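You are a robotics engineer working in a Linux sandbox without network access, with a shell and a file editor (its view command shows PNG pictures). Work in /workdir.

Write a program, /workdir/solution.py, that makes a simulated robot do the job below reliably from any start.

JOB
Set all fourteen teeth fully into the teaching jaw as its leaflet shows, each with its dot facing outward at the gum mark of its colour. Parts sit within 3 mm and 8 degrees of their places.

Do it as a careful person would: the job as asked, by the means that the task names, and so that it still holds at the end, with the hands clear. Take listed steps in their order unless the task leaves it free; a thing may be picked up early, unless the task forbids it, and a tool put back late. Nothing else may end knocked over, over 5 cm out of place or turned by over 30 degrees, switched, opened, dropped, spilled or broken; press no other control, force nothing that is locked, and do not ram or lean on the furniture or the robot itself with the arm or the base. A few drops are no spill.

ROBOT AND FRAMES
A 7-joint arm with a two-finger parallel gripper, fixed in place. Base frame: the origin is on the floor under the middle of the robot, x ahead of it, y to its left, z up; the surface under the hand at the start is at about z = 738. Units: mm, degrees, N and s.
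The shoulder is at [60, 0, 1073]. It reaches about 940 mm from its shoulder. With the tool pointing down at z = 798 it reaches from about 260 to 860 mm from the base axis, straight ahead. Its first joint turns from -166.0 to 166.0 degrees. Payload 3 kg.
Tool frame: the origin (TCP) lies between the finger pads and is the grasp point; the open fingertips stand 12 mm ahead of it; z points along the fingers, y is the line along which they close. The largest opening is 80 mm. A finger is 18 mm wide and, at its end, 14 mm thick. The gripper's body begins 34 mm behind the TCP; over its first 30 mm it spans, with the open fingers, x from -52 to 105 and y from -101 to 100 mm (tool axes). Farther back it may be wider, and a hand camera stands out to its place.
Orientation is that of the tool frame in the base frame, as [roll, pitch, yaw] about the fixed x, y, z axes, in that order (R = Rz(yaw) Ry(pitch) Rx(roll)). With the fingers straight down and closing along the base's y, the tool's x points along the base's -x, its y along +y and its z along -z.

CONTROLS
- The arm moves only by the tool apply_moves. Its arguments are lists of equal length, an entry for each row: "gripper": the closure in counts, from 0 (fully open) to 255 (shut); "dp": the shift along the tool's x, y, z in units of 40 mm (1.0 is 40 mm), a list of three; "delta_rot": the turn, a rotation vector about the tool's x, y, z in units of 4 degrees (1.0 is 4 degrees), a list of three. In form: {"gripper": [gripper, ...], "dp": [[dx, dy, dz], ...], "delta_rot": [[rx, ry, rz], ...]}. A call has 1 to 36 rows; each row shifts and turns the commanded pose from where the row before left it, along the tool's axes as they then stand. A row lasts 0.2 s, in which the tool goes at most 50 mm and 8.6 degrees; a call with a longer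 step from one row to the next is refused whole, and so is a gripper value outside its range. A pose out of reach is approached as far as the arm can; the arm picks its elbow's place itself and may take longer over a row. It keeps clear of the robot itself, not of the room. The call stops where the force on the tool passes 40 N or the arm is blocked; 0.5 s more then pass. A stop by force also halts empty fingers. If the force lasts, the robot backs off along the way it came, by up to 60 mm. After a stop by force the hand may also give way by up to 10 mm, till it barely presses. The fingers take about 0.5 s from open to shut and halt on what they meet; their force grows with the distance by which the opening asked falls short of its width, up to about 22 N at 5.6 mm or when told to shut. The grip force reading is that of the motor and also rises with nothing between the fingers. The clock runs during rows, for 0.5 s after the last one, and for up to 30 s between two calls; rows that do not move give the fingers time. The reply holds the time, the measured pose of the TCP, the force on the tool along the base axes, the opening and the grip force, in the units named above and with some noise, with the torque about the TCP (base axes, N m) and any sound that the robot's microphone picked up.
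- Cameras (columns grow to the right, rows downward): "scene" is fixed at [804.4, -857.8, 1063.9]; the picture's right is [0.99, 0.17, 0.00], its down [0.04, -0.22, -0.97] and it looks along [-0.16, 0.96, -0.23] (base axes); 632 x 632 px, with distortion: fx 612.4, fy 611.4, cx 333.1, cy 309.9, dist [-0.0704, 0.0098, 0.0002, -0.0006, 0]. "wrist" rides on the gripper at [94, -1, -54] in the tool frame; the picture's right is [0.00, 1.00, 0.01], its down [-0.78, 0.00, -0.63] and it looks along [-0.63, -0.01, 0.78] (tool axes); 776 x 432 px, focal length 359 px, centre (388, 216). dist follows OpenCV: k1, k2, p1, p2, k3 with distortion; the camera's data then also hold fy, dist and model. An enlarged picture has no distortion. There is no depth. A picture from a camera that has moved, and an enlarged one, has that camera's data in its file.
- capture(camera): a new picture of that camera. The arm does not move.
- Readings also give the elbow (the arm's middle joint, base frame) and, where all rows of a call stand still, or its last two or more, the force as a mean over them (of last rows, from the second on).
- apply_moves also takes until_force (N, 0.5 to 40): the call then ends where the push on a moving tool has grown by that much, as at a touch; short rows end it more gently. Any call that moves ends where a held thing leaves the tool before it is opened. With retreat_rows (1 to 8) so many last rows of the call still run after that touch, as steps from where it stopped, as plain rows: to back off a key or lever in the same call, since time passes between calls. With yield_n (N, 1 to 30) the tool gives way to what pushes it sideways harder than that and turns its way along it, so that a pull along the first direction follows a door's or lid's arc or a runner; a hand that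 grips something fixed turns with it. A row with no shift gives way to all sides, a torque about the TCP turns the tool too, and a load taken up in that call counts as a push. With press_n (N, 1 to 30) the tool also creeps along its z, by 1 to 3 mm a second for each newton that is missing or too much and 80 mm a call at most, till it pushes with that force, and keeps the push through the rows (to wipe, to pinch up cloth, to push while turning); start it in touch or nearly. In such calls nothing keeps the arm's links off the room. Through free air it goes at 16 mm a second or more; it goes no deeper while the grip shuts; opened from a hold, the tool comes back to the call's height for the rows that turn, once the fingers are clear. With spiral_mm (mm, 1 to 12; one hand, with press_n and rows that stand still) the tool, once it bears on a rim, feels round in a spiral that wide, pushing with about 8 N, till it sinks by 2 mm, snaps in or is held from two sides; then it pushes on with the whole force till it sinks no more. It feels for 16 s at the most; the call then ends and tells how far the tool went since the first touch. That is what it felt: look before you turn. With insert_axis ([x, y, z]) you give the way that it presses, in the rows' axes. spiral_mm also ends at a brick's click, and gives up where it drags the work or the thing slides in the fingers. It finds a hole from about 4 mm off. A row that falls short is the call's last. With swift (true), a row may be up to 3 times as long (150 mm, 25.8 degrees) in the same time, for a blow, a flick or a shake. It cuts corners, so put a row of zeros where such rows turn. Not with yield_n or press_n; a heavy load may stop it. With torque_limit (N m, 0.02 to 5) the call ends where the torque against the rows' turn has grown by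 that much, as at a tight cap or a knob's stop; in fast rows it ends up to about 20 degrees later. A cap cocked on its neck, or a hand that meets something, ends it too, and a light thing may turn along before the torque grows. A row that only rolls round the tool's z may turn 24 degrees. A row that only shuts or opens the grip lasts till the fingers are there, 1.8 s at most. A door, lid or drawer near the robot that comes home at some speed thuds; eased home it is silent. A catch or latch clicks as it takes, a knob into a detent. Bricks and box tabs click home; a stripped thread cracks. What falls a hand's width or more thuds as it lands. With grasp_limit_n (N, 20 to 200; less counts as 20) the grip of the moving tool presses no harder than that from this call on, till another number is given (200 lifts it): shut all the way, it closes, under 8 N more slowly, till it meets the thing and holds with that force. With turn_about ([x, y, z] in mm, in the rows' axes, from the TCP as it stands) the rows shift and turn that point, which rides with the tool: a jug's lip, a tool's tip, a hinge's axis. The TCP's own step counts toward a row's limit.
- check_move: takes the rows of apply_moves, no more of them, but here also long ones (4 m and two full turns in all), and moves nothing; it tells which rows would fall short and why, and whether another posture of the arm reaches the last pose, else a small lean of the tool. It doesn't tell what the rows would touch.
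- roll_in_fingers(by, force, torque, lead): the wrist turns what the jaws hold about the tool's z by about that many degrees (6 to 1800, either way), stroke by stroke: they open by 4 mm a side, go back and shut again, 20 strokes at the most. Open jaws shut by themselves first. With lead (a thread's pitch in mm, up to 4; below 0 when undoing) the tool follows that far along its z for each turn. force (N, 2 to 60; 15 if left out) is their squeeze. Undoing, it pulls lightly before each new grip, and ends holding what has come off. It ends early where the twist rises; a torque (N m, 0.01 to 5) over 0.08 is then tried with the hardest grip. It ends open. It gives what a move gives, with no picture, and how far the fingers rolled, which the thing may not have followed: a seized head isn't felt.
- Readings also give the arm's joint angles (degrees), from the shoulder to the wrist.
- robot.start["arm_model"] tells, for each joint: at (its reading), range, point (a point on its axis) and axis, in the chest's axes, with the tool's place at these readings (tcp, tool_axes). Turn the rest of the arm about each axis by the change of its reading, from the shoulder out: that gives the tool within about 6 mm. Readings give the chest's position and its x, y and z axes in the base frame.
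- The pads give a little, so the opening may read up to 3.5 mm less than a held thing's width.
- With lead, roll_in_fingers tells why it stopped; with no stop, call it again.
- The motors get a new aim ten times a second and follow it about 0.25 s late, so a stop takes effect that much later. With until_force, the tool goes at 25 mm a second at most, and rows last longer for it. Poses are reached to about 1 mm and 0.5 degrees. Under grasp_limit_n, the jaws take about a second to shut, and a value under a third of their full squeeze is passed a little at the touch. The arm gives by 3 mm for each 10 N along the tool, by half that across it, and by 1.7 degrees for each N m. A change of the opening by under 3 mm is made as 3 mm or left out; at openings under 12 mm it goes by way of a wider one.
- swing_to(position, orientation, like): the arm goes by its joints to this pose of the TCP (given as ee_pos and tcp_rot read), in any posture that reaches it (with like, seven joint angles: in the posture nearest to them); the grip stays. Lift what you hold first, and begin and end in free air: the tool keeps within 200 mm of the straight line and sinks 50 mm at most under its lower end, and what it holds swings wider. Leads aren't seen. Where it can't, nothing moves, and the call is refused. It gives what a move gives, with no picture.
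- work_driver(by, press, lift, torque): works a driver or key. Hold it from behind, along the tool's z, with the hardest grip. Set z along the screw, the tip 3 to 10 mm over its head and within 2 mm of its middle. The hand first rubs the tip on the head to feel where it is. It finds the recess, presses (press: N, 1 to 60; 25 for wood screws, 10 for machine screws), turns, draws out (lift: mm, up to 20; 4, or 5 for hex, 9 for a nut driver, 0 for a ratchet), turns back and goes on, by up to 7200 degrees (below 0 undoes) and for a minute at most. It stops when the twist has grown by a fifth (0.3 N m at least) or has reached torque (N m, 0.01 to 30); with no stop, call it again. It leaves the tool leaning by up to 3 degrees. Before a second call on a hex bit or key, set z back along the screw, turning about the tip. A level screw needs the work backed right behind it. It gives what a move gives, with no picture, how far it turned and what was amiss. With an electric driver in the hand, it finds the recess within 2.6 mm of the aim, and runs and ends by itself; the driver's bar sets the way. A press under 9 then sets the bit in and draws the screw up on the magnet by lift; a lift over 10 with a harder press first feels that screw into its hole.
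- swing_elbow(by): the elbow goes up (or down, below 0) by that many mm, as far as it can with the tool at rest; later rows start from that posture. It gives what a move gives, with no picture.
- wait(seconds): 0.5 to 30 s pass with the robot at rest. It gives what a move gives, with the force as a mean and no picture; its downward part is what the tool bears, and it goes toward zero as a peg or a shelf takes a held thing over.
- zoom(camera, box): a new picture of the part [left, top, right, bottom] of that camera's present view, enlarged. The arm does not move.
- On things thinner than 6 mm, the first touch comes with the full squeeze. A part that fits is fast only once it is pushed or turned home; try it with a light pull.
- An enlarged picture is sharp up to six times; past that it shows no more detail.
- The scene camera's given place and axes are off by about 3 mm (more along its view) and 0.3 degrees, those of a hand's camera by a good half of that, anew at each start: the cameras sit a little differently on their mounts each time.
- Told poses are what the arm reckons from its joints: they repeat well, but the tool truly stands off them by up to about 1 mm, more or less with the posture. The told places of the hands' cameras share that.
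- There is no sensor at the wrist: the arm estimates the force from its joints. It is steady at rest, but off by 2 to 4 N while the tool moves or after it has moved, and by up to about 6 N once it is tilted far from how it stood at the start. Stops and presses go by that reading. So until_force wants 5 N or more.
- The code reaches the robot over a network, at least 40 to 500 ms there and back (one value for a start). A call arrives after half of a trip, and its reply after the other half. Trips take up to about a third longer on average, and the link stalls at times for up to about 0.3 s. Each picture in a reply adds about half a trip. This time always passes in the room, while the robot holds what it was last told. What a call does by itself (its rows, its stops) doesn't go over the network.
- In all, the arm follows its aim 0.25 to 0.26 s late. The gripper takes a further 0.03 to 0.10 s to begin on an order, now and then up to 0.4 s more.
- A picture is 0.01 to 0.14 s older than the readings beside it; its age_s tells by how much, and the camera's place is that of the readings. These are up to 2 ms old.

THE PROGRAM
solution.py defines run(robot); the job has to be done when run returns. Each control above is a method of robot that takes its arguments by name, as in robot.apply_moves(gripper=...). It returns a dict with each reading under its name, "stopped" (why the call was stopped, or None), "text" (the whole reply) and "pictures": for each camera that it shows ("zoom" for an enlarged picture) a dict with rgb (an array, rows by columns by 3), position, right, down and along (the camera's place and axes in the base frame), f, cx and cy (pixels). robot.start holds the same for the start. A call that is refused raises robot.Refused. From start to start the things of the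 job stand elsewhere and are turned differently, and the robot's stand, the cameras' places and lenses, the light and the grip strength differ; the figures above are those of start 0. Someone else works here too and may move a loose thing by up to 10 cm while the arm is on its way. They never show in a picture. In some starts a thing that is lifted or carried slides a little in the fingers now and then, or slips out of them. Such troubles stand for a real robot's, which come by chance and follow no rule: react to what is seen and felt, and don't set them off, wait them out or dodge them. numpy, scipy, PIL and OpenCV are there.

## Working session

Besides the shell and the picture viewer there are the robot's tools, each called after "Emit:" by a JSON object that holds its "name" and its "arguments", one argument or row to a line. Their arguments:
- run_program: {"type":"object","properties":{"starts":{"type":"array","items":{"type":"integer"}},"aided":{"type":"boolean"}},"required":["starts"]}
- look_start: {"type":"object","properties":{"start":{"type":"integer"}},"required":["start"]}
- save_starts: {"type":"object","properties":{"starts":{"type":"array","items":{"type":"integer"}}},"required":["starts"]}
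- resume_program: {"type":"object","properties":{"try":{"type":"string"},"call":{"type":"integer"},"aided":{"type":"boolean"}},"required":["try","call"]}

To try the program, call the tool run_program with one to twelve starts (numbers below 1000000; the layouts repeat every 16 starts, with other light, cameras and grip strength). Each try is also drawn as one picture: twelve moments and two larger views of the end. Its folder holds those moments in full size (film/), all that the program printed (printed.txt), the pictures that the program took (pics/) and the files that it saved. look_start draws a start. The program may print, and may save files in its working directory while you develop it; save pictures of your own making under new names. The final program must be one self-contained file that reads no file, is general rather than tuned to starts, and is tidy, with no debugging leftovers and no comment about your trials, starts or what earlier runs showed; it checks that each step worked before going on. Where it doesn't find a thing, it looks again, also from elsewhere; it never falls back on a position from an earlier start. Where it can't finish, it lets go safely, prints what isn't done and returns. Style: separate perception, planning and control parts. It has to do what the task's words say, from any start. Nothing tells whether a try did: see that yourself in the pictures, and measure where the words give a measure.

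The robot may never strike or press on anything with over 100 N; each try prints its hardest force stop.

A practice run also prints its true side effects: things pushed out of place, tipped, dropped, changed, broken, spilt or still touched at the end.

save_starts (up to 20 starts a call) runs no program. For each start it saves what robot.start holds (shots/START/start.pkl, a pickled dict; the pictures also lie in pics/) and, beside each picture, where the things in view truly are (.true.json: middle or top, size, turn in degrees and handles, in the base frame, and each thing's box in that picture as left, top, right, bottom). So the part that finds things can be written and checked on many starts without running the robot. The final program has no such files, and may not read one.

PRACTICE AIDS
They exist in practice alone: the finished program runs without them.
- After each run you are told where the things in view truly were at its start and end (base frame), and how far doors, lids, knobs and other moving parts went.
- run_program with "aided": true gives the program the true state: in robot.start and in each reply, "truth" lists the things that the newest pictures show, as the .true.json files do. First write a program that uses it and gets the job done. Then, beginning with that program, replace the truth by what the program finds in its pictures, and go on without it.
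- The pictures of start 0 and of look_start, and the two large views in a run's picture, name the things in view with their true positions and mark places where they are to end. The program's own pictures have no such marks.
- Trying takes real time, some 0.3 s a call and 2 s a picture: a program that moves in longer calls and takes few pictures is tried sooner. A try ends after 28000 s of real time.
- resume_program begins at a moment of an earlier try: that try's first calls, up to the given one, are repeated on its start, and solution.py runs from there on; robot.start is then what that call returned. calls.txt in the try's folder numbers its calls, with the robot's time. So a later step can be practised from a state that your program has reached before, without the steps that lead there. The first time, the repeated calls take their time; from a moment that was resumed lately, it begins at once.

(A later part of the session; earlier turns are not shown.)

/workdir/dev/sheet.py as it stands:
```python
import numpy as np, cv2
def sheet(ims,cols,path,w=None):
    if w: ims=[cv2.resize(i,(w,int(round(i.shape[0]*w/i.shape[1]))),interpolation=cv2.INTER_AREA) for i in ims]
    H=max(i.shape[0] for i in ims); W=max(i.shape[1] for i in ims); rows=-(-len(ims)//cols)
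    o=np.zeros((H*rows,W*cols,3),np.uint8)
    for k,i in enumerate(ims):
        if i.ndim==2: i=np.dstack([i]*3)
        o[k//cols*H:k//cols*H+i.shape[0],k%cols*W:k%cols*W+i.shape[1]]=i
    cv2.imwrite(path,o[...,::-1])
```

```bash
cd /workdir && cat src/p6* src/p4*
```

```text
# =============================================================================================
# Perception: teeth among the other things
# =============================================================================================


class Tooth:
    """A tooth and where it is believed to be. side is 1 or -1 once it sits in the jaw."""

    def __init__(self, shape, pose):
        self.shape, self.kind, self.pose, self.side = shape, shape.kind, pose, None

    @property
    def middle(self):
        return apply(self.pose, self.shape.middle)

    @property
    def points(self):
        points = self.shape.points
        return apply(self.pose, points[points[:, 2] >= self.shape.root_length] if self.side else points)


def gum_pieces(jaw):
    sections = jaw.place(gum_sections())
    return [np.vstack(pair) for pair in zip(sections, sections[1:])]


def covered(view, things, point=None, slack=0):
    """The part of a picture that the fingers and some convex things cover; given a point, only things before it."""
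    mask = view.fingers_at(view.gap + slack)
    for points in things:
        before = point is None or length((points.mean(0) - view.eye)[:2]) < length((point - view.eye)[:2])
        if before and view.depth(points).min() > 10:
            fill_hull(mask, view.project(points), 1)
    return mask


def spread_views(views, table, point, most):
    """A few of the views that show a point: near ones, at a slant, and from different sides."""
    def merit(view):
        way = view.eye - point
        apart = min([angle_between(way, other.eye - point) for other in chosen] + [35])
        return apart * min(angle_between(way, UP), 40) * view.pixels_per_mm(point) ** 0.5 / length(way)

    chosen = []
    left = [view for view in views if view.shows(point, 25) and table.in_sight(view.eye, point)]
    while left and len(chosen) < most:
        left.sort(key=merit)
        chosen.append(left.pop())
    return chosen


def find_teeth(shape, views, table, jaw, seated):
    """The fits of what looks like loose teeth of one kind in some pictures."""
    things = gum_pieces(jaw) + [tooth.points for tooth in seated]
    spots = [(point, area) for view in views for point, area in paint_spots(view, shape, covered(view, things), table.z + 12)
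             if table.in_strip(point) and table.in_sight(view.eye, point)]
    fits = []
    for _ in range(8):
        if not spots:
            break
        points, areas = map(np.array, zip(*spots))
        near = length(points[:, None] - points) < 18
        group = near[(near @ np.sqrt(areas)).argmax()]
        spots = [spot for spot, taken in zip(spots, group) if not taken]
        place = np.average(points[group], 0, areas[group]) + UP * 10
        chosen = spread_views(views, table, place, 4)
        if len(chosen) > 1:
            fits += locate(shape, place, 24, chosen, [covered(view, things, place) for view in chosen], table.z, 8)[:1]
    return fits


def still_there(shape, pose, view, hidden):
    """Whether a picture shows a tooth within 3 mm of a pose."""
    poses = [pose, refine(shape, pose, [view], [hidden], (4, 3, 2, 1.2, 0.7), NUDGED)]
    return any(length(seen[:3, 3] - pose[:3, 3]) < 3 and presence(judge(shape, seen, [view], [hidden])) > -0.1 for seen in poses)


def fit_twist(shape, guess, view, hidden):
    """A round crown may turn in the fingers about its own axis, which only the root shows."""
    def fitted(angle):
        top = shape.root_length - 0.5
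        pose = refine(shape, rolled(guess, angle), [view], [hidden], (1.5, 1, 0.7, 0.5, 0.5), TWISTED, guess[:3, :3], 0.3, top)
        match = np.mean([0] + edge_matches(shape, pose, view, hidden, 0.3, top))
        return match - 0.004 * angle_between(pose[:3, 0], guess[:3, 0]), pose

    return max(map(fitted, (0, -8, 8)), key=lambda entry: entry[0])[1]


def fit_held(shape, guess, view, others, trust):
    """The pose of a tooth in the fingers. The less the trust (0 to 1) in the guess, the sooner it counts as slid."""
    nearer = [tooth.points for tooth in others if view.depth(tooth.middle) < view.depth(apply(guess, shape.middle))]
    views, hidden, axes = [view], [covered(view, nearer, slack=4)], view.tool[:3, :3]
    starts = [(0.0, guess, GRIPPED, (2, 1.2, 0.7)), (0.11 * trust, guess, SLID, (3, 2, 1.2, 0.7, 0.7, 0.5))]
    for swing, (x, z) in itertools.product(np.vstack([np.zeros(3), 20 * np.eye(3), -20 * np.eye(3)]), ((0, 0), (4, 4), (-4, -4))):
        pose = shifted(turned(guess, turn(axes @ swing), view.tool[:3, 3]), axes @ (x, 0, z))
        starts.append((0.1 + 0.25 * trust, pose, SWUNG, (4, 3, 2, 1.2, 0.7, 0.7)))
    fits = [(doubt, judge(shape, refine(shape, pose, views, hidden, reaches, spread, axes, 0.8), views, hidden))
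            for doubt, pose, spread, reaches in starts]
    best = max(fits, key=lambda entry: entry[1].score - entry[0])[1]
    return fit_twist(shape, best.pose, view, hidden[0]) if presence(best) > -0.1 else guess


def fit_seated(shape, seat, view, neighbours):
    """The fit of a tooth in its socket, of which only the collar and the crown show."""
    shape = shape.without_root()
    views, hidden = [view], [covered(view, [tooth.points for tooth in neighbours], seat[:3, 3])]
    poses = [refine(shape, shifted(seat, UP * rise), views, hidden, (3, 2, 1.2, 0.7), SOCKETED) for rise in (0, 5, 10)]
    return max((judge(shape, pose, views, hidden) for pose in poses), key=lambda fit: fit.score)


def is_home(tooth, fit):
    return fit is not None and fit.pose[2, 3] - tooth.pose[2, 3] < 2.0
# =============================================================================================
# Perception: the pose of one tooth
# =============================================================================================

Outline = namedtuple("Outline", "points normals inner outer")
Fit = namedtuple("Fit", "pose score cover edge")

# How far a pose may be expected to differ from its guess: three shifts, three turns.
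FREE = (15, 15, 15, 40, 40, 40)
STANDING = (15, 15, 8, 0.01, 0.01, 40)
NUDGED = (10, 10, 0.01, 0.01, 0.01, 0.01)
GRIPPED = (0.4, 0.4, 0.4, 1.5, 0.6, 0.6)
SLID = (2, 0.5, 2, 1.5, 4, 1)
TWISTED = (0.3, 0.3, 0.3, 0.5, 0.5, 6)
SWUNG = (6, 1, 6, 15, 20, 10)
SOCKETED = (0.15, 0.15, 8, 1, 1, 2)


def depth_inside(polygon, normals, pixels):
    """How far pixels lie inside a convex polygon (below 0 outside)."""
    return ((polygon * normals).sum(1) - pixels @ normals.T).min(1)


def outline(shape, pose, view, spacing):
    """Points (tooth frame) on the edges that the tooth shows, with the labels on both sides."""
    hulls = []
    for part in shape.back_to_front(apply(inverse(pose), view.eye)):
        pixels = view.project(apply(pose, part.points))
        order = cv2.convexHull(pixels.astype(np.float32), returnPoints=False)[:, 0]
        sides = pixels[np.roll(order, -1)] - pixels[order]
        hulls.append((part, order, pixels[order], unit(sides[:, ::-1] * [1, -1]), length(sides)))
    step = spacing * view.pixels_per_mm(pose[:3, 3])
    found = []
    for rank, (part, order, _, normals, lengths) in enumerate(hulls):
        ends = np.cumsum(lengths)
        along = np.arange(step / 2, ends[-1], step)
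        side = np.searchsorted(ends, along)
        rest = ((ends[side] - along) / lengths[side])[:, None]
        points = part.points[order[side]] * rest + part.points[np.roll(order, -1)[side]] * (1 - rest)
        beyond = view.project(apply(pose, points)) + normals[side] * 0.25 * step / spacing
        outer, seen = np.zeros(len(points), int), np.ones(len(points), bool)
        for other_rank, (other, _, polygon, other_normals, _) in enumerate(hulls):
            if other_rank != rank:
                depth = depth_inside(polygon, other_normals, beyond)
                if other_rank < rank:
                    outer[depth > 0] = other.label
                else:
                    seen &= depth < -0.6 * step / spacing
        seen &= outer != part.label
        found.append((points[seen], normals[side][seen], np.full(seen.sum(), part.label), outer[seen]))
    return Outline(*map(np.concatenate, zip(*found)))


def find_edges(view, kind, line, pixels, reach, hidden):
    """For each outline point, the offset (pixels) to the likeliest edge within reach, and its weight."""
    step = max(0.7, reach / 10)
    count = int(np.ceil(reach / step))
    offsets = np.arange(-count - 4, count + 5) * step
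    probes = pixels[:, None] + offsets[:, None] * line.normals[:, None]
    colour = np.log(sample(view.rgb, probes) + 20)
    paint, ivory = sample(view.paint(kind), probes), sample(view.ivory, probes)
    own = np.where((line.inner == PAINT)[:, None], paint, np.where((line.outer == PAINT)[:, None], 1 - paint, ivory))

    def window(values, shift):
        return values[:, 4 + shift:values.shape[1] - 4 + shift]

    before, slope, after = (length(window(colour, k + 1) - window(colour, k - 1)) for k in (-1, 0, 1))
    drop = sum(window(own, -k) - window(own, k) for k in (2, 3, 4)) / 3
    merit = (slope >= before) * (slope >= after) * slope ** 2 / (slope ** 2 + 0.12 ** 2) * np.maximum(0.25 + drop, 0)
    best = (merit * np.exp(-0.7 * (offsets[4:-4] / reach) ** 2)).argmax(1)
    before, slope, after, merit = (a[np.arange(len(best)), best] for a in (before, slope, after, merit))
    peak = np.clip(0.5 * (after - before) / np.maximum(2 * slope - before - after, 1e-6), -0.5, 0.5)
    offset = offsets[4 + best] + peak * step
    ends = np.stack([pixels, pixels + offset[:, None] * line.normals], 1)
    visible = sample(hidden, ends, 1).max(1) == 0
    return offset, np.minimum(merit, 1.0) * visible, visible


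def refine(shape, pose, views, hidden, reaches, spread=FREE, axes=np.eye(3), spacing=1.5, up_to=np.inf):
    """Moves a guess till its outlines, up to a height, lie on edges of the pictures; spread is along the given axes."""
    guess = pose
    stiffness = np.kron(np.eye(2), axes.T) / np.array(spread, float)[:, None]
    for reach in reaches:
        pivot = apply(pose, shape.middle)
        rows, gaps, weights, widths = [], [], [], []
        for view, mask in zip(views, hidden):
            line = outline(shape, pose, view, spacing)
            if not len(line.points):
                continue
            points, zoom = apply(pose, line.points), view.pixels_per_mm(pivot)
            pixels = view.project(points)
            span = max(reach, 2.0 / zoom)
            offset, weight, _ = find_edges(view, shape.kind, line, pixels, span * zoom, mask)
            pull = np.c_[line.normals, -((pixels - view.centre) * line.normals).sum(1) / view.f] @ view.pose[:3, :3].T
            rows.append(np.c_[pull, np.radians(np.cross(points - pivot, pull))])
            gaps.append(offset * view.depth(points) / view.f)
            widths.append(np.full(len(points), 0.3 * span))
            weights.append(weight * (line.points[:, 2] < up_to))
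        if not rows:
            break
        rows, gaps, weights, widths = map(np.concatenate, (rows, gaps, weights, widths))
        strayed = np.r_[pivot - apply(guess, shape.middle), turn_vector(pose[:3, :3] @ guess[:3, :3].T)]
        prior, move = stiffness.T @ stiffness, np.zeros(6)
        for slack in (3.0, 1.5, 1.0):
            trust = weights / (1 + ((gaps - rows @ move) / (slack * widths)) ** 2) ** 2 / (4 * widths ** 2 + 0.1)
            move = np.linalg.solve((rows.T * trust) @ rows + prior, rows.T @ (trust * gaps) - prior @ strayed)
        pose = shifted(turned(pose, turn(move[3:]), pivot), move[:3])
    return pose


class Patch:
    """A square of a picture around a point, with what each cell gains as paint or as ivory."""

    def __init__(self, view, kind, centre, half, cell, hidden):
        self.view, self.cell = view, cell
        self.size = 2 * int(half / cell) + 1
        self.step = cell * view.pixels_per_mm(centre)
        self.origin = view.project(centre) - self.size // 2 * self.step
        pixels = self.origin + self.step * np.dstack(np.meshgrid(*[np.arange(self.size)] * 2))
        paint, ivory = sample(view.paint(kind), pixels), sample(view.ivory, pixels)
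        self.seen = np.float32(sample(hidden, pixels, 1) == 0)
        self.gains = {PAINT: 2.5 * (paint - 0.4) * self.seen, IVORY: (ivory - 0.4 - paint) * self.seen}

    def cells(self, points):
        return (self.view.project(points) - self.origin) / self.step

    def labels(self, shape, pose):
        labels = np.zeros((self.size, self.size), np.uint8)
        for part in shape.back_to_front(apply(inverse(pose), self.view.eye)):
            fill_hull(labels, self.cells(apply(pose, part.points)), part.label)
        return labels

    def cover(self, shape, pose):
        """What the tooth gains in this pose, and the most that it could (mm^2)."""
        labels = self.labels(shape, pose)
        gained = sum(gain[labels == label].sum() for label, gain in self.gains.items())
        most = 1.5 * self.seen[labels == PAINT].sum() + 0.6 * self.seen[labels == IVORY].sum()
        return np.array([gained, most]) * self.cell ** 2

    def sweep(self, shape, pose, shifts):
        """What the tooth gains for each shift of this pose (mm^2)."""
        labels, middle = self.labels(shape, pose), apply(pose, shape.middle)
        gained = sum(cv2.filter2D(gain, -1, np.float32(labels == label), borderType=cv2.BORDER_CONSTANT)
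                     for label, gain in self.gains.items())
        return sample(gained, self.cells(middle + shifts) - self.cells(middle) + self.size // 2) * self.cell ** 2


AXIS_GUESSES = [turn(UP * heading) @ turn((0, tilt, 0)) for tilt, count in ((0, 1), (25, 8), (55, 14), (85, 16), (180, 1))
                for heading in np.arange(count) * 360 / count]


def rough_poses(shape, near, reach, views, hidden, floor):
    """The likeliest places and axes of a tooth whose middle is within reach of a point, best first."""
    patches = [Patch(view, shape.kind, near, 0.6 * shape.height + reach, 1.0, mask) for view, mask in zip(views, hidden)]
    steps, lifts = np.arange(-reach, reach + 0.1, 1.5), np.arange(-1.5, 36, 2.0)
    shifts = plane_grid(np.eye(4), steps, steps).reshape(1, -1, 3) + lifts[:, None, None] * UP
    found = []
    for axes in AXIS_GUESSES:
        pose = make_pose(near - axes @ shape.middle, axes)
        pose = shifted(pose, UP * (floor - apply(pose, shape.points)[:, 2].min()))
        gained = np.mean([np.maximum(patch.sweep(shape, pose, shifts), 0) for patch in patches], 0)
        gained = gained * (1 - 0.003 * np.abs(shifts[..., 2]))
        found.append((gained.max(), shifted(pose, shifts.reshape(-1, 3)[gained.argmax()])))
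    found.sort(key=lambda entry: -entry[0])
    return [pose for gained, pose in found[:3] if gained > max(0.9 * found[0][0], 40)]


def dot_evidence(shape, pose, view, hidden):
    """Up to 1 where the picture shows the dot as the pose has it, down to -1 where it should and doesn't."""
    middle = shape.dot.points[:16].mean(0)
    rim = shape.dot.points[:16] - middle
    facing = -unit(apply(inverse(pose), view.eye) - middle)[1]
    pixels = view.project(apply(pose, np.array([middle + 0.5 * rim, middle + 1.6 * rim + (0, 0.6, 0)])))
    if facing < 0.2 or sample(hidden, pixels, 1)[0].any():
        return 0.0
    inside, around = sample(view.rgb, pixels).min(2)
    return ramp(facing, 0.2, 0.45) * (2 * ramp(np.percentile(inside, 70) / (np.median(around) + 1), 0.85, 0.6) - 1)


def edge_matches(shape, pose, view, hidden, spacing=1.0, up_to=np.inf):
    """For each point that shows of a tooth's outline, how well it lies on an edge of the picture (0 to 1)."""
    line = outline(shape, pose, view, spacing)
    if not len(line.points):
        return []
    width = 0.3 * view.pixels_per_mm(apply(pose, shape.middle)) + 0.5
    offset, weight, visible = find_edges(view, shape.kind, line, view.project(apply(pose, line.points)), 3 * width, hidden)
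    return list((weight * np.exp(-0.5 * (offset / width) ** 2))[visible & (line.points[:, 2] < up_to)])


def judge(shape, pose, views, hidden):
    """How well a pose explains the pictures: by its areas, its edges and its dot."""
    middle = apply(pose, shape.middle)
    areas, edges, dots = np.array([0.0, 20.0]), [0.0], []
    for view, mask in zip(views, hidden):
        cell = max(0.3, 0.5 / view.pixels_per_mm(middle))
        areas += Patch(view, shape.kind, middle, 0.65 * shape.height, cell, mask).cover(shape, pose)
        dots.append(dot_evidence(shape, pose, view, mask))
        edges += edge_matches(shape, pose, view, mask)
    cover, dot = areas[0] / areas[1], max(dots) if max(dots) > 0.3 else min(dots)
    return Fit(pose, cover + np.mean(edges) + 0.15 * dot, cover, np.mean(edges))


def presence(fit):
    """Above 0 for a real tooth. Card and shadow may have a tooth's colours, but not its edges."""
    return fit.edge + 0.3 * fit.cover - 0.45


def settle(shape, pose, views, hidden, reaches):
    """Refines a pose; a tooth that is nearly upright stands on its foot."""
    pose = refine(shape, pose, views, hidden, reaches[:-1], STANDING if tilt_of(pose) < 0.5 else FREE)
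    if tilt_of(pose) > 7:
        return refine(shape, pose, views, hidden, reaches[-1:])
    pose = turned(pose, least_turn(pose[:3, 2], UP), apply(pose, shape.middle))
    return refine(shape, pose, views, hidden, reaches[-2:], STANDING)


def rolled(pose, angle):
    return pose @ make_pose(axes=turn(UP * angle))


def locate(shape, near, reach, views, hidden, floor, rolls=12):
    """Fits of a tooth near a point, one for each way round that it might be turned, best first."""
    def fitted(pose):
        return judge(shape, settle(shape, pose, views, hidden, (3, 2, 1.2, 0.7)), views, hidden)

    guesses = [fitted(rolled(pose, angle)) for pose in rough_poses(shape, near, reach, views, hidden, floor)
               for angle in (0, 90)]
    if not guesses:
        return []
    best = max(guesses, key=lambda fit: fit.score)
    if best.cover < 0.15:
        return []
    fits = [best] + [fitted(rolled(best.pose, angle)) for angle in np.arange(1, rolls) * 360 / rolls]
    return sorted(fits, key=lambda fit: -fit.score)


def lead_of(fits):
    """By how much the best fit beats those that are turned another way."""
    rivals = [fit.score for fit in fits if angle_between(fit.pose[:3, 1], fits[0].pose[:3, 1]) > 25]
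    return fits[0].score - max(rivals, default=0.0)


def paint_spots(view, shape, hidden, level):
    """Where the paint of a tooth's kind shows next to ivory: places on the given level, and areas."""
    spots = []
    for pixel, area in blobs((view.paint(shape.kind) > 0.5) & (hidden == 0), 8):
        point = view.on_level(pixel, level)
        zoom = view.pixels_per_mm(point) * shape.scale
        low, high = (np.maximum(pixel + way * 20 * zoom, 0).astype(int) for way in (-1, 1))
        ivory = view.ivory[low[1]:high[1], low[0]:high[0]].sum()
        if 25 < area / zoom ** 2 < 1500 and ivory / zoom ** 2 > 50:
            spots.append((point, area / zoom ** 2))
    return spots
```

```bash
cd /workdir && cat dev/hook.py dev/lg.sh dev/t_show.py dev/rec.py; cat runs/015_start1002/printed.txt | head -40
```

```text
# ---- development hook ----
import pickle as _pickle, time as _time, traceback as _tb, sys as _sys
_run = run
_NAMES = {k.name + ' tooth': k for k in KINDS}
_L = []
def _log(*a):
    _L.append(' '.join(str(x) for x in a))
    if _ECHO: _print(_L[-1])
_ECHO = False
_print = print
def print(*a):
    _log('!!', *a); _print('#%d' % len(_R.calls), ' '.join(map(str, a))[:110])
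def _f(v, n=1): return '[' + ' '.join(('%.' + str(n) + 'f') % x for x in np.ravel(v)) + ']'
class _Spy:
    def __init__(s, robot):
        s.r = robot; s.start = robot.start; s.Refused = robot.Refused; s.calls = []; s.truth = robot.start.get('truth', []); s.t = 0
    def __getattr__(s, name):
        def call(**k):
            t0 = _time.time()
            try: r = getattr(s.r, name)(**k)
            except s.Refused as e:
                s.calls.append((name, k, str(e))); _log('#%d REFUSED' % len(s.calls), name, e); raise
            s.t += _time.time() - t0
            c = dict(r)
            if r.get('pictures'):
                c['pictures'] = {n: dict(p, rgb=cv2.imencode('.png', p['rgb'])[1]) for n, p in r['pictures'].items()}
                s.truth = r.get('truth', [])
            else: c.pop('truth', None)
            s.calls.append((name, k, c))
            opts = {a: b for a, b in k.items() if a not in ('gripper', 'dp', 'delta_rot', 'insert_axis')}
            if name == 'check_move':
                if 'row' in str(r.get('would fall short')): _log('#%d check' % len(s.calls), r['text'][:200])
            elif name != 'zoom' and (r.get('stopped') or 'press_n' in k or (name == 'swing_to' and np.abs(np.subtract(r['joint angles'], k['like'])).max() > 4) or set(r) - _KEYS):
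                _log('#%d' % len(s.calls), name, opts, 'stopped:', r.get('stopped'), _f(r.get('ee_pos', [])), 'F', _f(r.get('wrist_force', [])), 'gap', r.get('finger_gap'), {a: r[a] for a in set(r) - _KEYS})
            return r
        return call
_KEYS = {'clock', 'ee_pos', 'tcp_rot', 'wrist_force', 'ft_torque', 'finger_gap', 'finger_force', 'joint angles', 'elbow', 'chest position', 'chest axes', 'stopped', 'text', 'pictures', 'truth', 'mean force', 'stops so far', "joints allow a turn about the tool's z of"}
def _true(shape, pose):
    m = apply(pose, shape.middle); c = [t for t in _R.truth if _NAMES.get(t['name']) is shape.kind]
    o = '%s t%.0f y%.0f' % (_f(m), tilt_of(pose), bearing(pose[:3, 0]))
    if not c: return o
    t = min(c, key=lambda t: length(m - t['centre']))
    return o + ' ERR%s t%d y%+.0f' % (_f(m - t['centre']), t['tilt'], wrap(bearing(pose[:3, 0]) - t['yaw']))
def _fit(f): return 's%.2f c%.2f p%+.2f' % (f.score, f.cover, presence(f))
def _after(owner, name, report):
    g = globals(); f = g[name] if owner is None else getattr(owner, name)
    def w(*a, **k):
        r = f(*a, **k)
        t = report(r, *a, **k)
        if t: _log('#%d' % len(_R.calls), name, t)
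        return r
    if owner is None: g[name] = w
    else: setattr(owner, name, w)
def _plan(r, self, t, *a, **k):
    plan = r
    if plan is None: return t.kind.name + ' NONE'
    g = plan.grasp; c = apply(inverse(g.held), (0, 0, 3)); tool = plan.goal @ inverse(g.held)
    return '%s h%.0f phi%.0f pitch%+.0f w%.1f open+%.0f -> %s tilt%.0f toolpitch%+.0f' % (t.kind.name, c[2] / t.shape.scale, bearing(np.abs(g.held[1, :2])), np.degrees(np.arcsin(g.tool[2, 0])), g.width, g.opening - g.width, plan.side or _f(plan.goal[:2, 3], 0), tilt_of(plan.goal), np.degrees(np.arcsin(tool[2, 0])))
def _delta(shape, a, b, axes): return 'foot%s mid%s rot%s' % (_f((b - a)[:3, 3] @ axes), _f((apply(b, shape.middle) - apply(a, shape.middle)) @ axes), _f(turn_vector(b[:3, :3] @ a[:3, :3].T) @ axes))
def _jawtrue(j):
    t = [t for t in _R.truth if t['name'] == 'teaching jaw']
    return ' true %s %s %s' % (t[0]['centre'][:2], t[0]['foot_top_z'], t[0]['yaw']) if t else ''
_after(None, 'calibrate', lambda r, s, j: 'n%d jaw %s yaw %.1f s%.4f table %.1f corr %s %s rms %.2f' % (len(s), _f(r[0].pose[:3, 3]), bearing(r[0].pose[:3, 0]), r[0].scale, r[0].table, _f(r[1][:3, 3]), _f(turn_vector(r[1][:3, :3]), 2), r[2]) + _jawtrue(r[0]))
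_after(None, 'white_gains', lambda r, *a: _f(r, 2))
_after(None, 'find_teeth', lambda r, sh, *a: sh.kind.name + ' ' + ' | '.join('%s t%.0f %s' % (_f(apply(f.pose, sh.middle), 0), tilt_of(f.pose), _fit(f)) for f in r if presence(f) > -0.15))
_after(None, 'locate', lambda r, sh, near, reach, v, *a: reach < 20 and ('n%d %s lead %.2f %s' % (len(v), _fit(r[0]), lead_of(r), _true(sh, r[0].pose)) if r else 'nothing'))
_after(None, 'fit_held', lambda r, sh, g, v, o, t: '%s %s gap %.1f %s' % (_fit(judge(sh, r, [v], [v.fingers_at(v.gap + 4)])), _delta(sh, g, r, v.tool[:3, :3]), v.gap, _true(sh, r)))
_after(None, 'fit_seated', lambda r, sh, g, v, n: '%s %s %s' % (_fit(r), _delta(sh, g, r.pose, g[:3, :3]), _true(sh, r.pose)))
_after(Scout, 'jaw_in', lambda r, s, v, *a: 'None' if r is None else _f((r.pose - s.jaw.pose)[:3, 3] @ v.tool[:3, :3], 2))
_after(Fitter, '_plan', _plan)
def _still(r, sh, p, v, h):
    q = refine(sh, p, [v], [h], (4, 3, 2, 1.2, 0.7), NUDGED); return '%s %s %s %s' % (r, _f((q - p)[:2, 3]), _fit(judge(sh, q, [v], [h])), _true(sh, p))
_after(None, 'still_there', _still)
_D = []
def _keep(tag):
    def f(r, sh, p, v, *a): _D.append((tag, len(_R.calls), KINDS.index(sh.kind), p, r if isinstance(r, np.ndarray) else getattr(r, 'pose', None)))
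    return f
for _n in ('still_there', 'fit_held', 'fit_seated'): _after(None, _n, _keep(_n))
_after(Scout, 'inspect', lambda r, s, t: _D.append(('inspect', len(_R.calls), KINDS.index(t.kind), t.pose, len(r))))
_after(Arm, 'slide', lambda r, s, g, step=20, **k: k and '%s err %s F %s' % (r, _f((s.pose - g)[:3, 3]), _f(s.reading['wrist_force'])))
def _leaflet(r, s):
    v = View(_R.start['pictures']['scene']); t = s.table
    p = v.project(apply(t.frame, [(x, np.median(t.feet) + y, z) for x in (-30, 520) for y, z in ((0, 0), (160, 280))]))
    lo, hi = np.clip(p.min(0) - 5, 0, 600), np.clip(p.max(0) + 5, 30, 631)
    cv2.imwrite('leaflet.png', _R.r.zoom(camera='scene', box=[*map(float, lo), *map(float, hi)])['pictures']['zoom']['rgb'][..., ::-1]); _R.calls.append(('scene', {}, {}))
_after(Fitter, 'review', lambda r, f: _leaflet(r, f.scout))
def run(robot):
    global _R
    _R = _Spy(robot); t0 = _time.time()
    try: _run(_R)
    except Exception: _log(_tb.format_exc()); _print(_tb.format_exc()[-700:])
    finally:
        _print('calls %d pics %d real %.0f robot %.0f' % (len(_R.calls), sum(c[0] == 'zoom' for c in _R.calls), _time.time() - t0, _R.t))
        if not _ECHO:
            _pickle.dump(_D, open('fits.pkl', 'wb')); open('log.txt', 'w').write('\n'.join(_L) + '\n'); _pickle.dump((robot.start, _R.calls), open('calls.pkl', 'wb'))
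#!/bin/bash
# lg.sh run from to [width]
awk -F'[# ]' -v a=$2 -v b=$3 '/^#/{n=$2} n>=a&&n<=b' $(ls -d /workdir/runs/*$1 | tail -1)/log.txt | grep -v -E "slide True|find_teeth [a-z ]+$" | sed 's/; the commanded pose[^[]*/ /' | cut -c1-${4:-190}
import sys; sys.path.insert(0,'dev')
from rec import *
r=Rec(sys.argv[1]); fits=pickle.load(open(r.dir+'/fits.pkl','rb'))
ims=[]
for n in map(int,sys.argv[2:]):
    v=r.view(n); e=[f for f in fits if f[1]==n and f[0]!='inspect']
    im=img(v)
    if e:
        tag,_,k,p,q=e[0]; sh=sol.ToothShape(sol.KINDS[k],r.jaw.scale)
        if tag=='fit_seated': sh=sh.without_root()
        d=draw(im.copy(),v,sh,p,(255,255,0))
        if q is not None: d=draw(d,v,sh,q)
        ims+=[mask(d,v.fingers),(np.dstack([v.paint(sh.kind),v.ivory,v.ivory])*255).astype(np.uint8)]
    else: ims+=[im,(np.dstack([v.ivory]*3)*255).astype(np.uint8)]
sheet(ims,2,'pics/a.png',560)
"""Rec('009_start4'): recorded run; .view(n) is the View of call number n (1-based)."""
import sys,pickle,re,glob; sys.path.insert(0,'/workdir/dev')
import numpy as np, cv2, sol
from sheet import sheet
np.set_printoptions(precision=1,suppress=True,linewidth=170)
def toolpose(r): return sol.make_pose(r['ee_pos'],sol.Rotation.from_euler('xyz',r['tcp_rot'],degrees=True).as_matrix())
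def nums(t): return np.array(t.split(),float)
class Rec:
    def __init__(s,name):
        s.dir=sorted(glob.glob('/workdir/runs/*'+name))[-1]; s.start,s.calls=pickle.load(open(s.dir+'/calls.pkl','rb')); s.log=open(s.dir+'/log.txt').read()
        m=re.findall(r'calibrate n\d+ jaw \[(.*?)\] yaw (\S+) s(\S+) table \S+ corr \[(.*?)\] \[(.*?)\]',s.log)
        s.corr=np.eye(4); s.gains=np.ones(3)
        if m: m=m[-1]; s.jaw=sol.Jaw(sol.make_pose(nums(m[0]),sol.turn(sol.UP*float(m[1]))),float(m[2])); s.corr=sol.make_pose(nums(m[3]),sol.turn(nums(m[4])))
        m=re.findall(r'white_gains \[(.*?)\]',s.log)
        if m: s.gains=nums(m[-1])
        s.pics=[i+1 for i,c in enumerate(s.calls) if c[0]=='zoom']
    def reading(s,n): return next(c[2] for c in s.calls[:n][::-1] if isinstance(c[2],dict) and 'ee_pos' in c[2])
    def view(s,n):
        p=dict(s.calls[n-1][2]['pictures']['zoom']); p['rgb']=cv2.imdecode(p['rgb'],1); r=s.reading(n)
        return sol.View(p,s.corr,s.gains,toolpose(r),r['finger_gap'])
    def truth(s,n,name=''): return [t for t in s.calls[n-1][2].get('truth',[]) if name in t['name']]
    def table(s): return sol.Table([s.view(n) for n in s.pics[:1]+s.pics[2:6]],s.jaw)
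def img(v): return v.rgb.clip(0,255).astype(np.uint8)
def draw(im,v,shape,pose,col=(0,255,0)):
    l=sol.outline(shape,pose,v,0.5)
    for p in v.project(sol.apply(pose,l.points)): cv2.circle(im,(int(p[0]*8),int(p[1]*8)),6,col,-1,cv2.LINE_AA,3)
    return im
def mask(im,m,col=(255,0,255)):
    im[cv2.morphologyEx(m,cv2.MORPH_GRADIENT,np.ones((2,2)))>0]=col; return im
if __name__=='__main__':
    r=Rec(sys.argv[1]); ns=[int(a) for a in sys.argv[2:]]; c=min(len(ns),2 if len(ns)<=4 else 3)
    sheet([img(r.view(min(p for p in r.pics if p>=n))) for n in ns],c,'/workdir/pics/a.png',min(776,1200//c))
#168 Setback: the fingers did not close on the large incisor.
#219 Setback: a large incisor has been moved.
#249 Setback: a large incisor has been moved.
#278 Setback: a large incisor has been moved.
#309 Setback: a large incisor has been moved.
#341 Setback: a large incisor has been moved.
#373 Setback: a large incisor has been moved.
#403 Setback: a large incisor has been moved.
#434 Setback: a large incisor has been moved.
#466 Setback: a large incisor has been moved.
#498 Setback: a large incisor has been moved.
#530 Setback: a large incisor has been moved.
#562 Setback: a large incisor has been moved.
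#594 Setback: a large incisor has been moved.
#626 Setback: a large incisor has been moved.
#656 Setback: a large incisor has been moved.
#687 Setback: a large incisor has been moved.
#717 Setback: a large incisor has been moved.
#875 Setback: the arm stopped in row 22: the arm was blocked; the commanded pose is now the measured one.
#878 Setback: the arm stopped in row 3: the arm was blocked (forearm on something outside); the commanded pose is n
#881 Setback: the arm stopped in row 3: the arm was blocked (forearm on something outside); the commanded pose is n
#884 Setback: the arm stopped in row 3: the arm was blocked (forearm on something outside); the commanded pose is n
#887 Setback: the arm stopped in row 3: the arm was blocked (forearm on something outside); the commanded pose is n
#890 Setback: the arm stopped in row 3: the arm was blocked (forearm on something outside); the commanded pose is n
#893 Setback: the arm stopped in row 3: the arm was blocked (forearm on something outside); the commanded pose is n
#896 Setback: the arm stopped in row 3: the arm was blocked (forearm on something outside); the commanded pose is n
#899 Setback: the arm stopped in row 3: the arm was blocked (forearm on something outside); the commanded pose is n
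#902 Setback: the arm stopped in row 3: the arm was blocked (forearm on something outside); the commanded pose is n
#905 Setback: the arm stopped in row 3: the arm was blocked (forearm on something outside); the commanded pose is n
#942 Not done; not in the jaw: large incisor, large premolar, large molar, large molar, small molar, small molar.
calls 942 pics 231 real 1556 robot 1316
```

```bash
cd /workdir && dev/lg.sh 015_start1002 150 280 | grep -v find_teeth; echo ....; dev/lg.sh 015_start1002 850 882 | grep -v find_teeth
```

```text
#152 fit_seated s1.35 c0.66 p+0.44 foot[0.1 -0.1 0.8] mid[0.0 0.1 0.8] rot[-0.4 -0.1 -0.4] [523.9 162.0 792.9] t0 y-88 ERR[-1.1 -1.0 -0.1] t0 y-0
#161 locate n2 s1.93 c0.93 p+0.68 lead 0.33 [939.5 -65.4 754.8] t90 y-115 ERR[-1.5 -0.4 -1.2] t90 y+0
#163 _plan large incisor h9 phi27 pitch+30 w16.7 open+29 -> [702 -134] tilt85 toolpitch+35
#165 still_there True [0.3 0.6] s1.93 c0.94 p+0.68 [939.5 -65.4 754.8] t90 y-115 ERR[-1.5 -0.4 -1.2] t90 y+0
!! Setback: the fingers did not close on the large incisor.
#173 swing_to {'position': [492.8, 99.6, 928.7], 'orientation': [180.0, -0.1, -139.3], 'like': [-4.231413702097085, -4.106068114873265, 17.345454545454544, 147.1175689506696, 2.0080552889677
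#193 locate n2 s1.89 c0.91 p+0.65 lead 0.31 [948.0 -61.1 755.1] t90 y-98 ERR[-1.0 -0.1 -0.9] t90 y+0
#195 _plan large incisor h9 phi27 pitch+35 w16.5 open+17 -> [724 -114] tilt85 toolpitch+40
#197 still_there True [0.4 0.2] s1.95 c0.93 p+0.69 [948.0 -61.1 755.1] t90 y-98 ERR[-1.0 -0.1 -0.9] t90 y+0
#203 fit_held s1.76 c0.87 p+0.54 foot[0.5 2.0 0.4] mid[0.6 0.4 0.3] rot[2.1 0.2 -3.1] gap 14.2 [733.7 -138.1 776.5] t85 y-157 ERR[-1.3 -0.1 -0.5] t84 y+0
#215 locate n2 s1.93 c0.93 p+0.69 lead 0.34 [735.6 -138.7 755.4] t90 y-158 ERR[-1.4 0.3 -0.6] t90 y+0
#217 _plan large incisor h25 phi26 pitch-30 w19.5 open+14 -> [693 -110] tilt0 toolpitch+60
#219 still_there False [0.0 0.0] s0.00 c0.00 p-0.45 [735.6 -138.7 755.4] t90 y-158 ERR[-1.4 0.3 -0.6] t90 y+0
!! Setback: a large incisor has been moved.
#226 swing_to {'position': [492.5, 98.9, 927.7], 'orientation': [179.9, -0.2, -139.3], 'like': [12.871324873318663, -3.906711641317684, 2.66316432184571e-16, 147.1671775253868, -0.0192422323
#245 locate n2 s1.95 c0.94 p+0.70 lead 0.33 [735.9 -139.2 755.1] t90 y-158 ERR[-1.1 -0.2 -0.9] t90 y+0
#247 _plan large incisor h28 phi27 pitch-25 w19.5 open+14 -> [693 -110] tilt0 toolpitch+65
#249 still_there False [0.0 0.0] s0.00 c0.00 p-0.45 [735.9 -139.2 755.1] t90 y-158 ERR[-1.1 -0.2 -0.9] t90 y+0
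!! Setback: a large incisor has been moved.
#255 swing_to {'position': [491.9, 99.4, 927.9], 'orientation': [-179.8, -0.1, -139.3], 'like': [12.977976673776455, -4.041395580725528, 6.418403475695977e-17, 147.41115210785293, -0.3423211
#274 locate n2 s1.96 c0.94 p+0.70 lead 0.34 [735.9 -139.1 755.3] t90 y-158 ERR[-1.1 -0.1 -0.7] t90 y+0
#276 _plan large incisor h28 phi26 pitch-25 w19.5 open+14 -> [693 -110] tilt0 toolpitch+65
#278 still_there False [0.0 0.0] s0.00 c0.00 p-0.45 [735.9 -139.1 755.3] t90 y-158 ERR[-1.1 -0.1 -0.7] t90 y+0
!! Setback: a large incisor has been moved.
....
#853 fit_held s1.54 c0.84 p+0.50 foot[-0.2 -0.0 -0.4] mid[-0.3 -0.2 -0.4] rot[-0.5 0.2 -1.6] gap 25.9 [630.0 119.2 852.4] t0 y18 ERR[0.0 -0.8 -0.6] t1 y+1
#854 jaw_in [-0.16 -0.48 0.01]
#860 fit_seated s1.52 c0.86 p+0.47 foot[-0.0 0.3 -0.0] mid[-0.0 -0.1 -0.0] rot[1.2 0.0 0.4] [629.5 119.6 789.9] t1 y16 ERR[-0.5 -0.4 -1.1] t0 y+1
#866 locate n2 s1.62 c0.89 p+0.54 lead 0.26 [625.5 -29.7 757.0] t84 y144 ERR[-0.5 0.3 0.0] t84 y-8
#868 _plan large premolar h28 phi78 pitch-25 w27.6 open+14 -> [653 -81] tilt0 toolpitch+59
#870 still_there True [-0.1 -0.4] s1.24 c0.65 p+0.34 [625.5 -29.7 757.0] t84 y144 ERR[-0.5 0.3 0.0] t84 y-8
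#875 apply_moves {} stopped: stopped in row 22: the arm was blocked [646.0 -70.8 819.2] F [-1.9 0.7 2.4] gap 25.5 {'the forearm leant on something, up to 154 N': '', 'stopped in row 22': 'th
!! Setback: the arm stopped in row 22: the arm was blocked 
#878 apply_moves {} stopped: stopped in row 3: the arm was blocked (forearm on something outside) [646.2 -73.7 820.6] F [-1.7 0.9 3.1] gap 25.5 {'stopped in row 3': 'the arm was blocked (for
!! Setback: the arm stopped in row 3: the arm was blocked (forearm on something outside) 
#881 apply_moves {} stopped: stopped in row 3: the arm was blocked (forearm on something outside) [646.7 -74.5 823.8] F [-2.2 -0.7 3.2] gap 25.5 {'the forearm leant on something, up to 45 N'
!! Setback: the arm stopped in row 3: the arm was blocked (forearm on something outside) 
```

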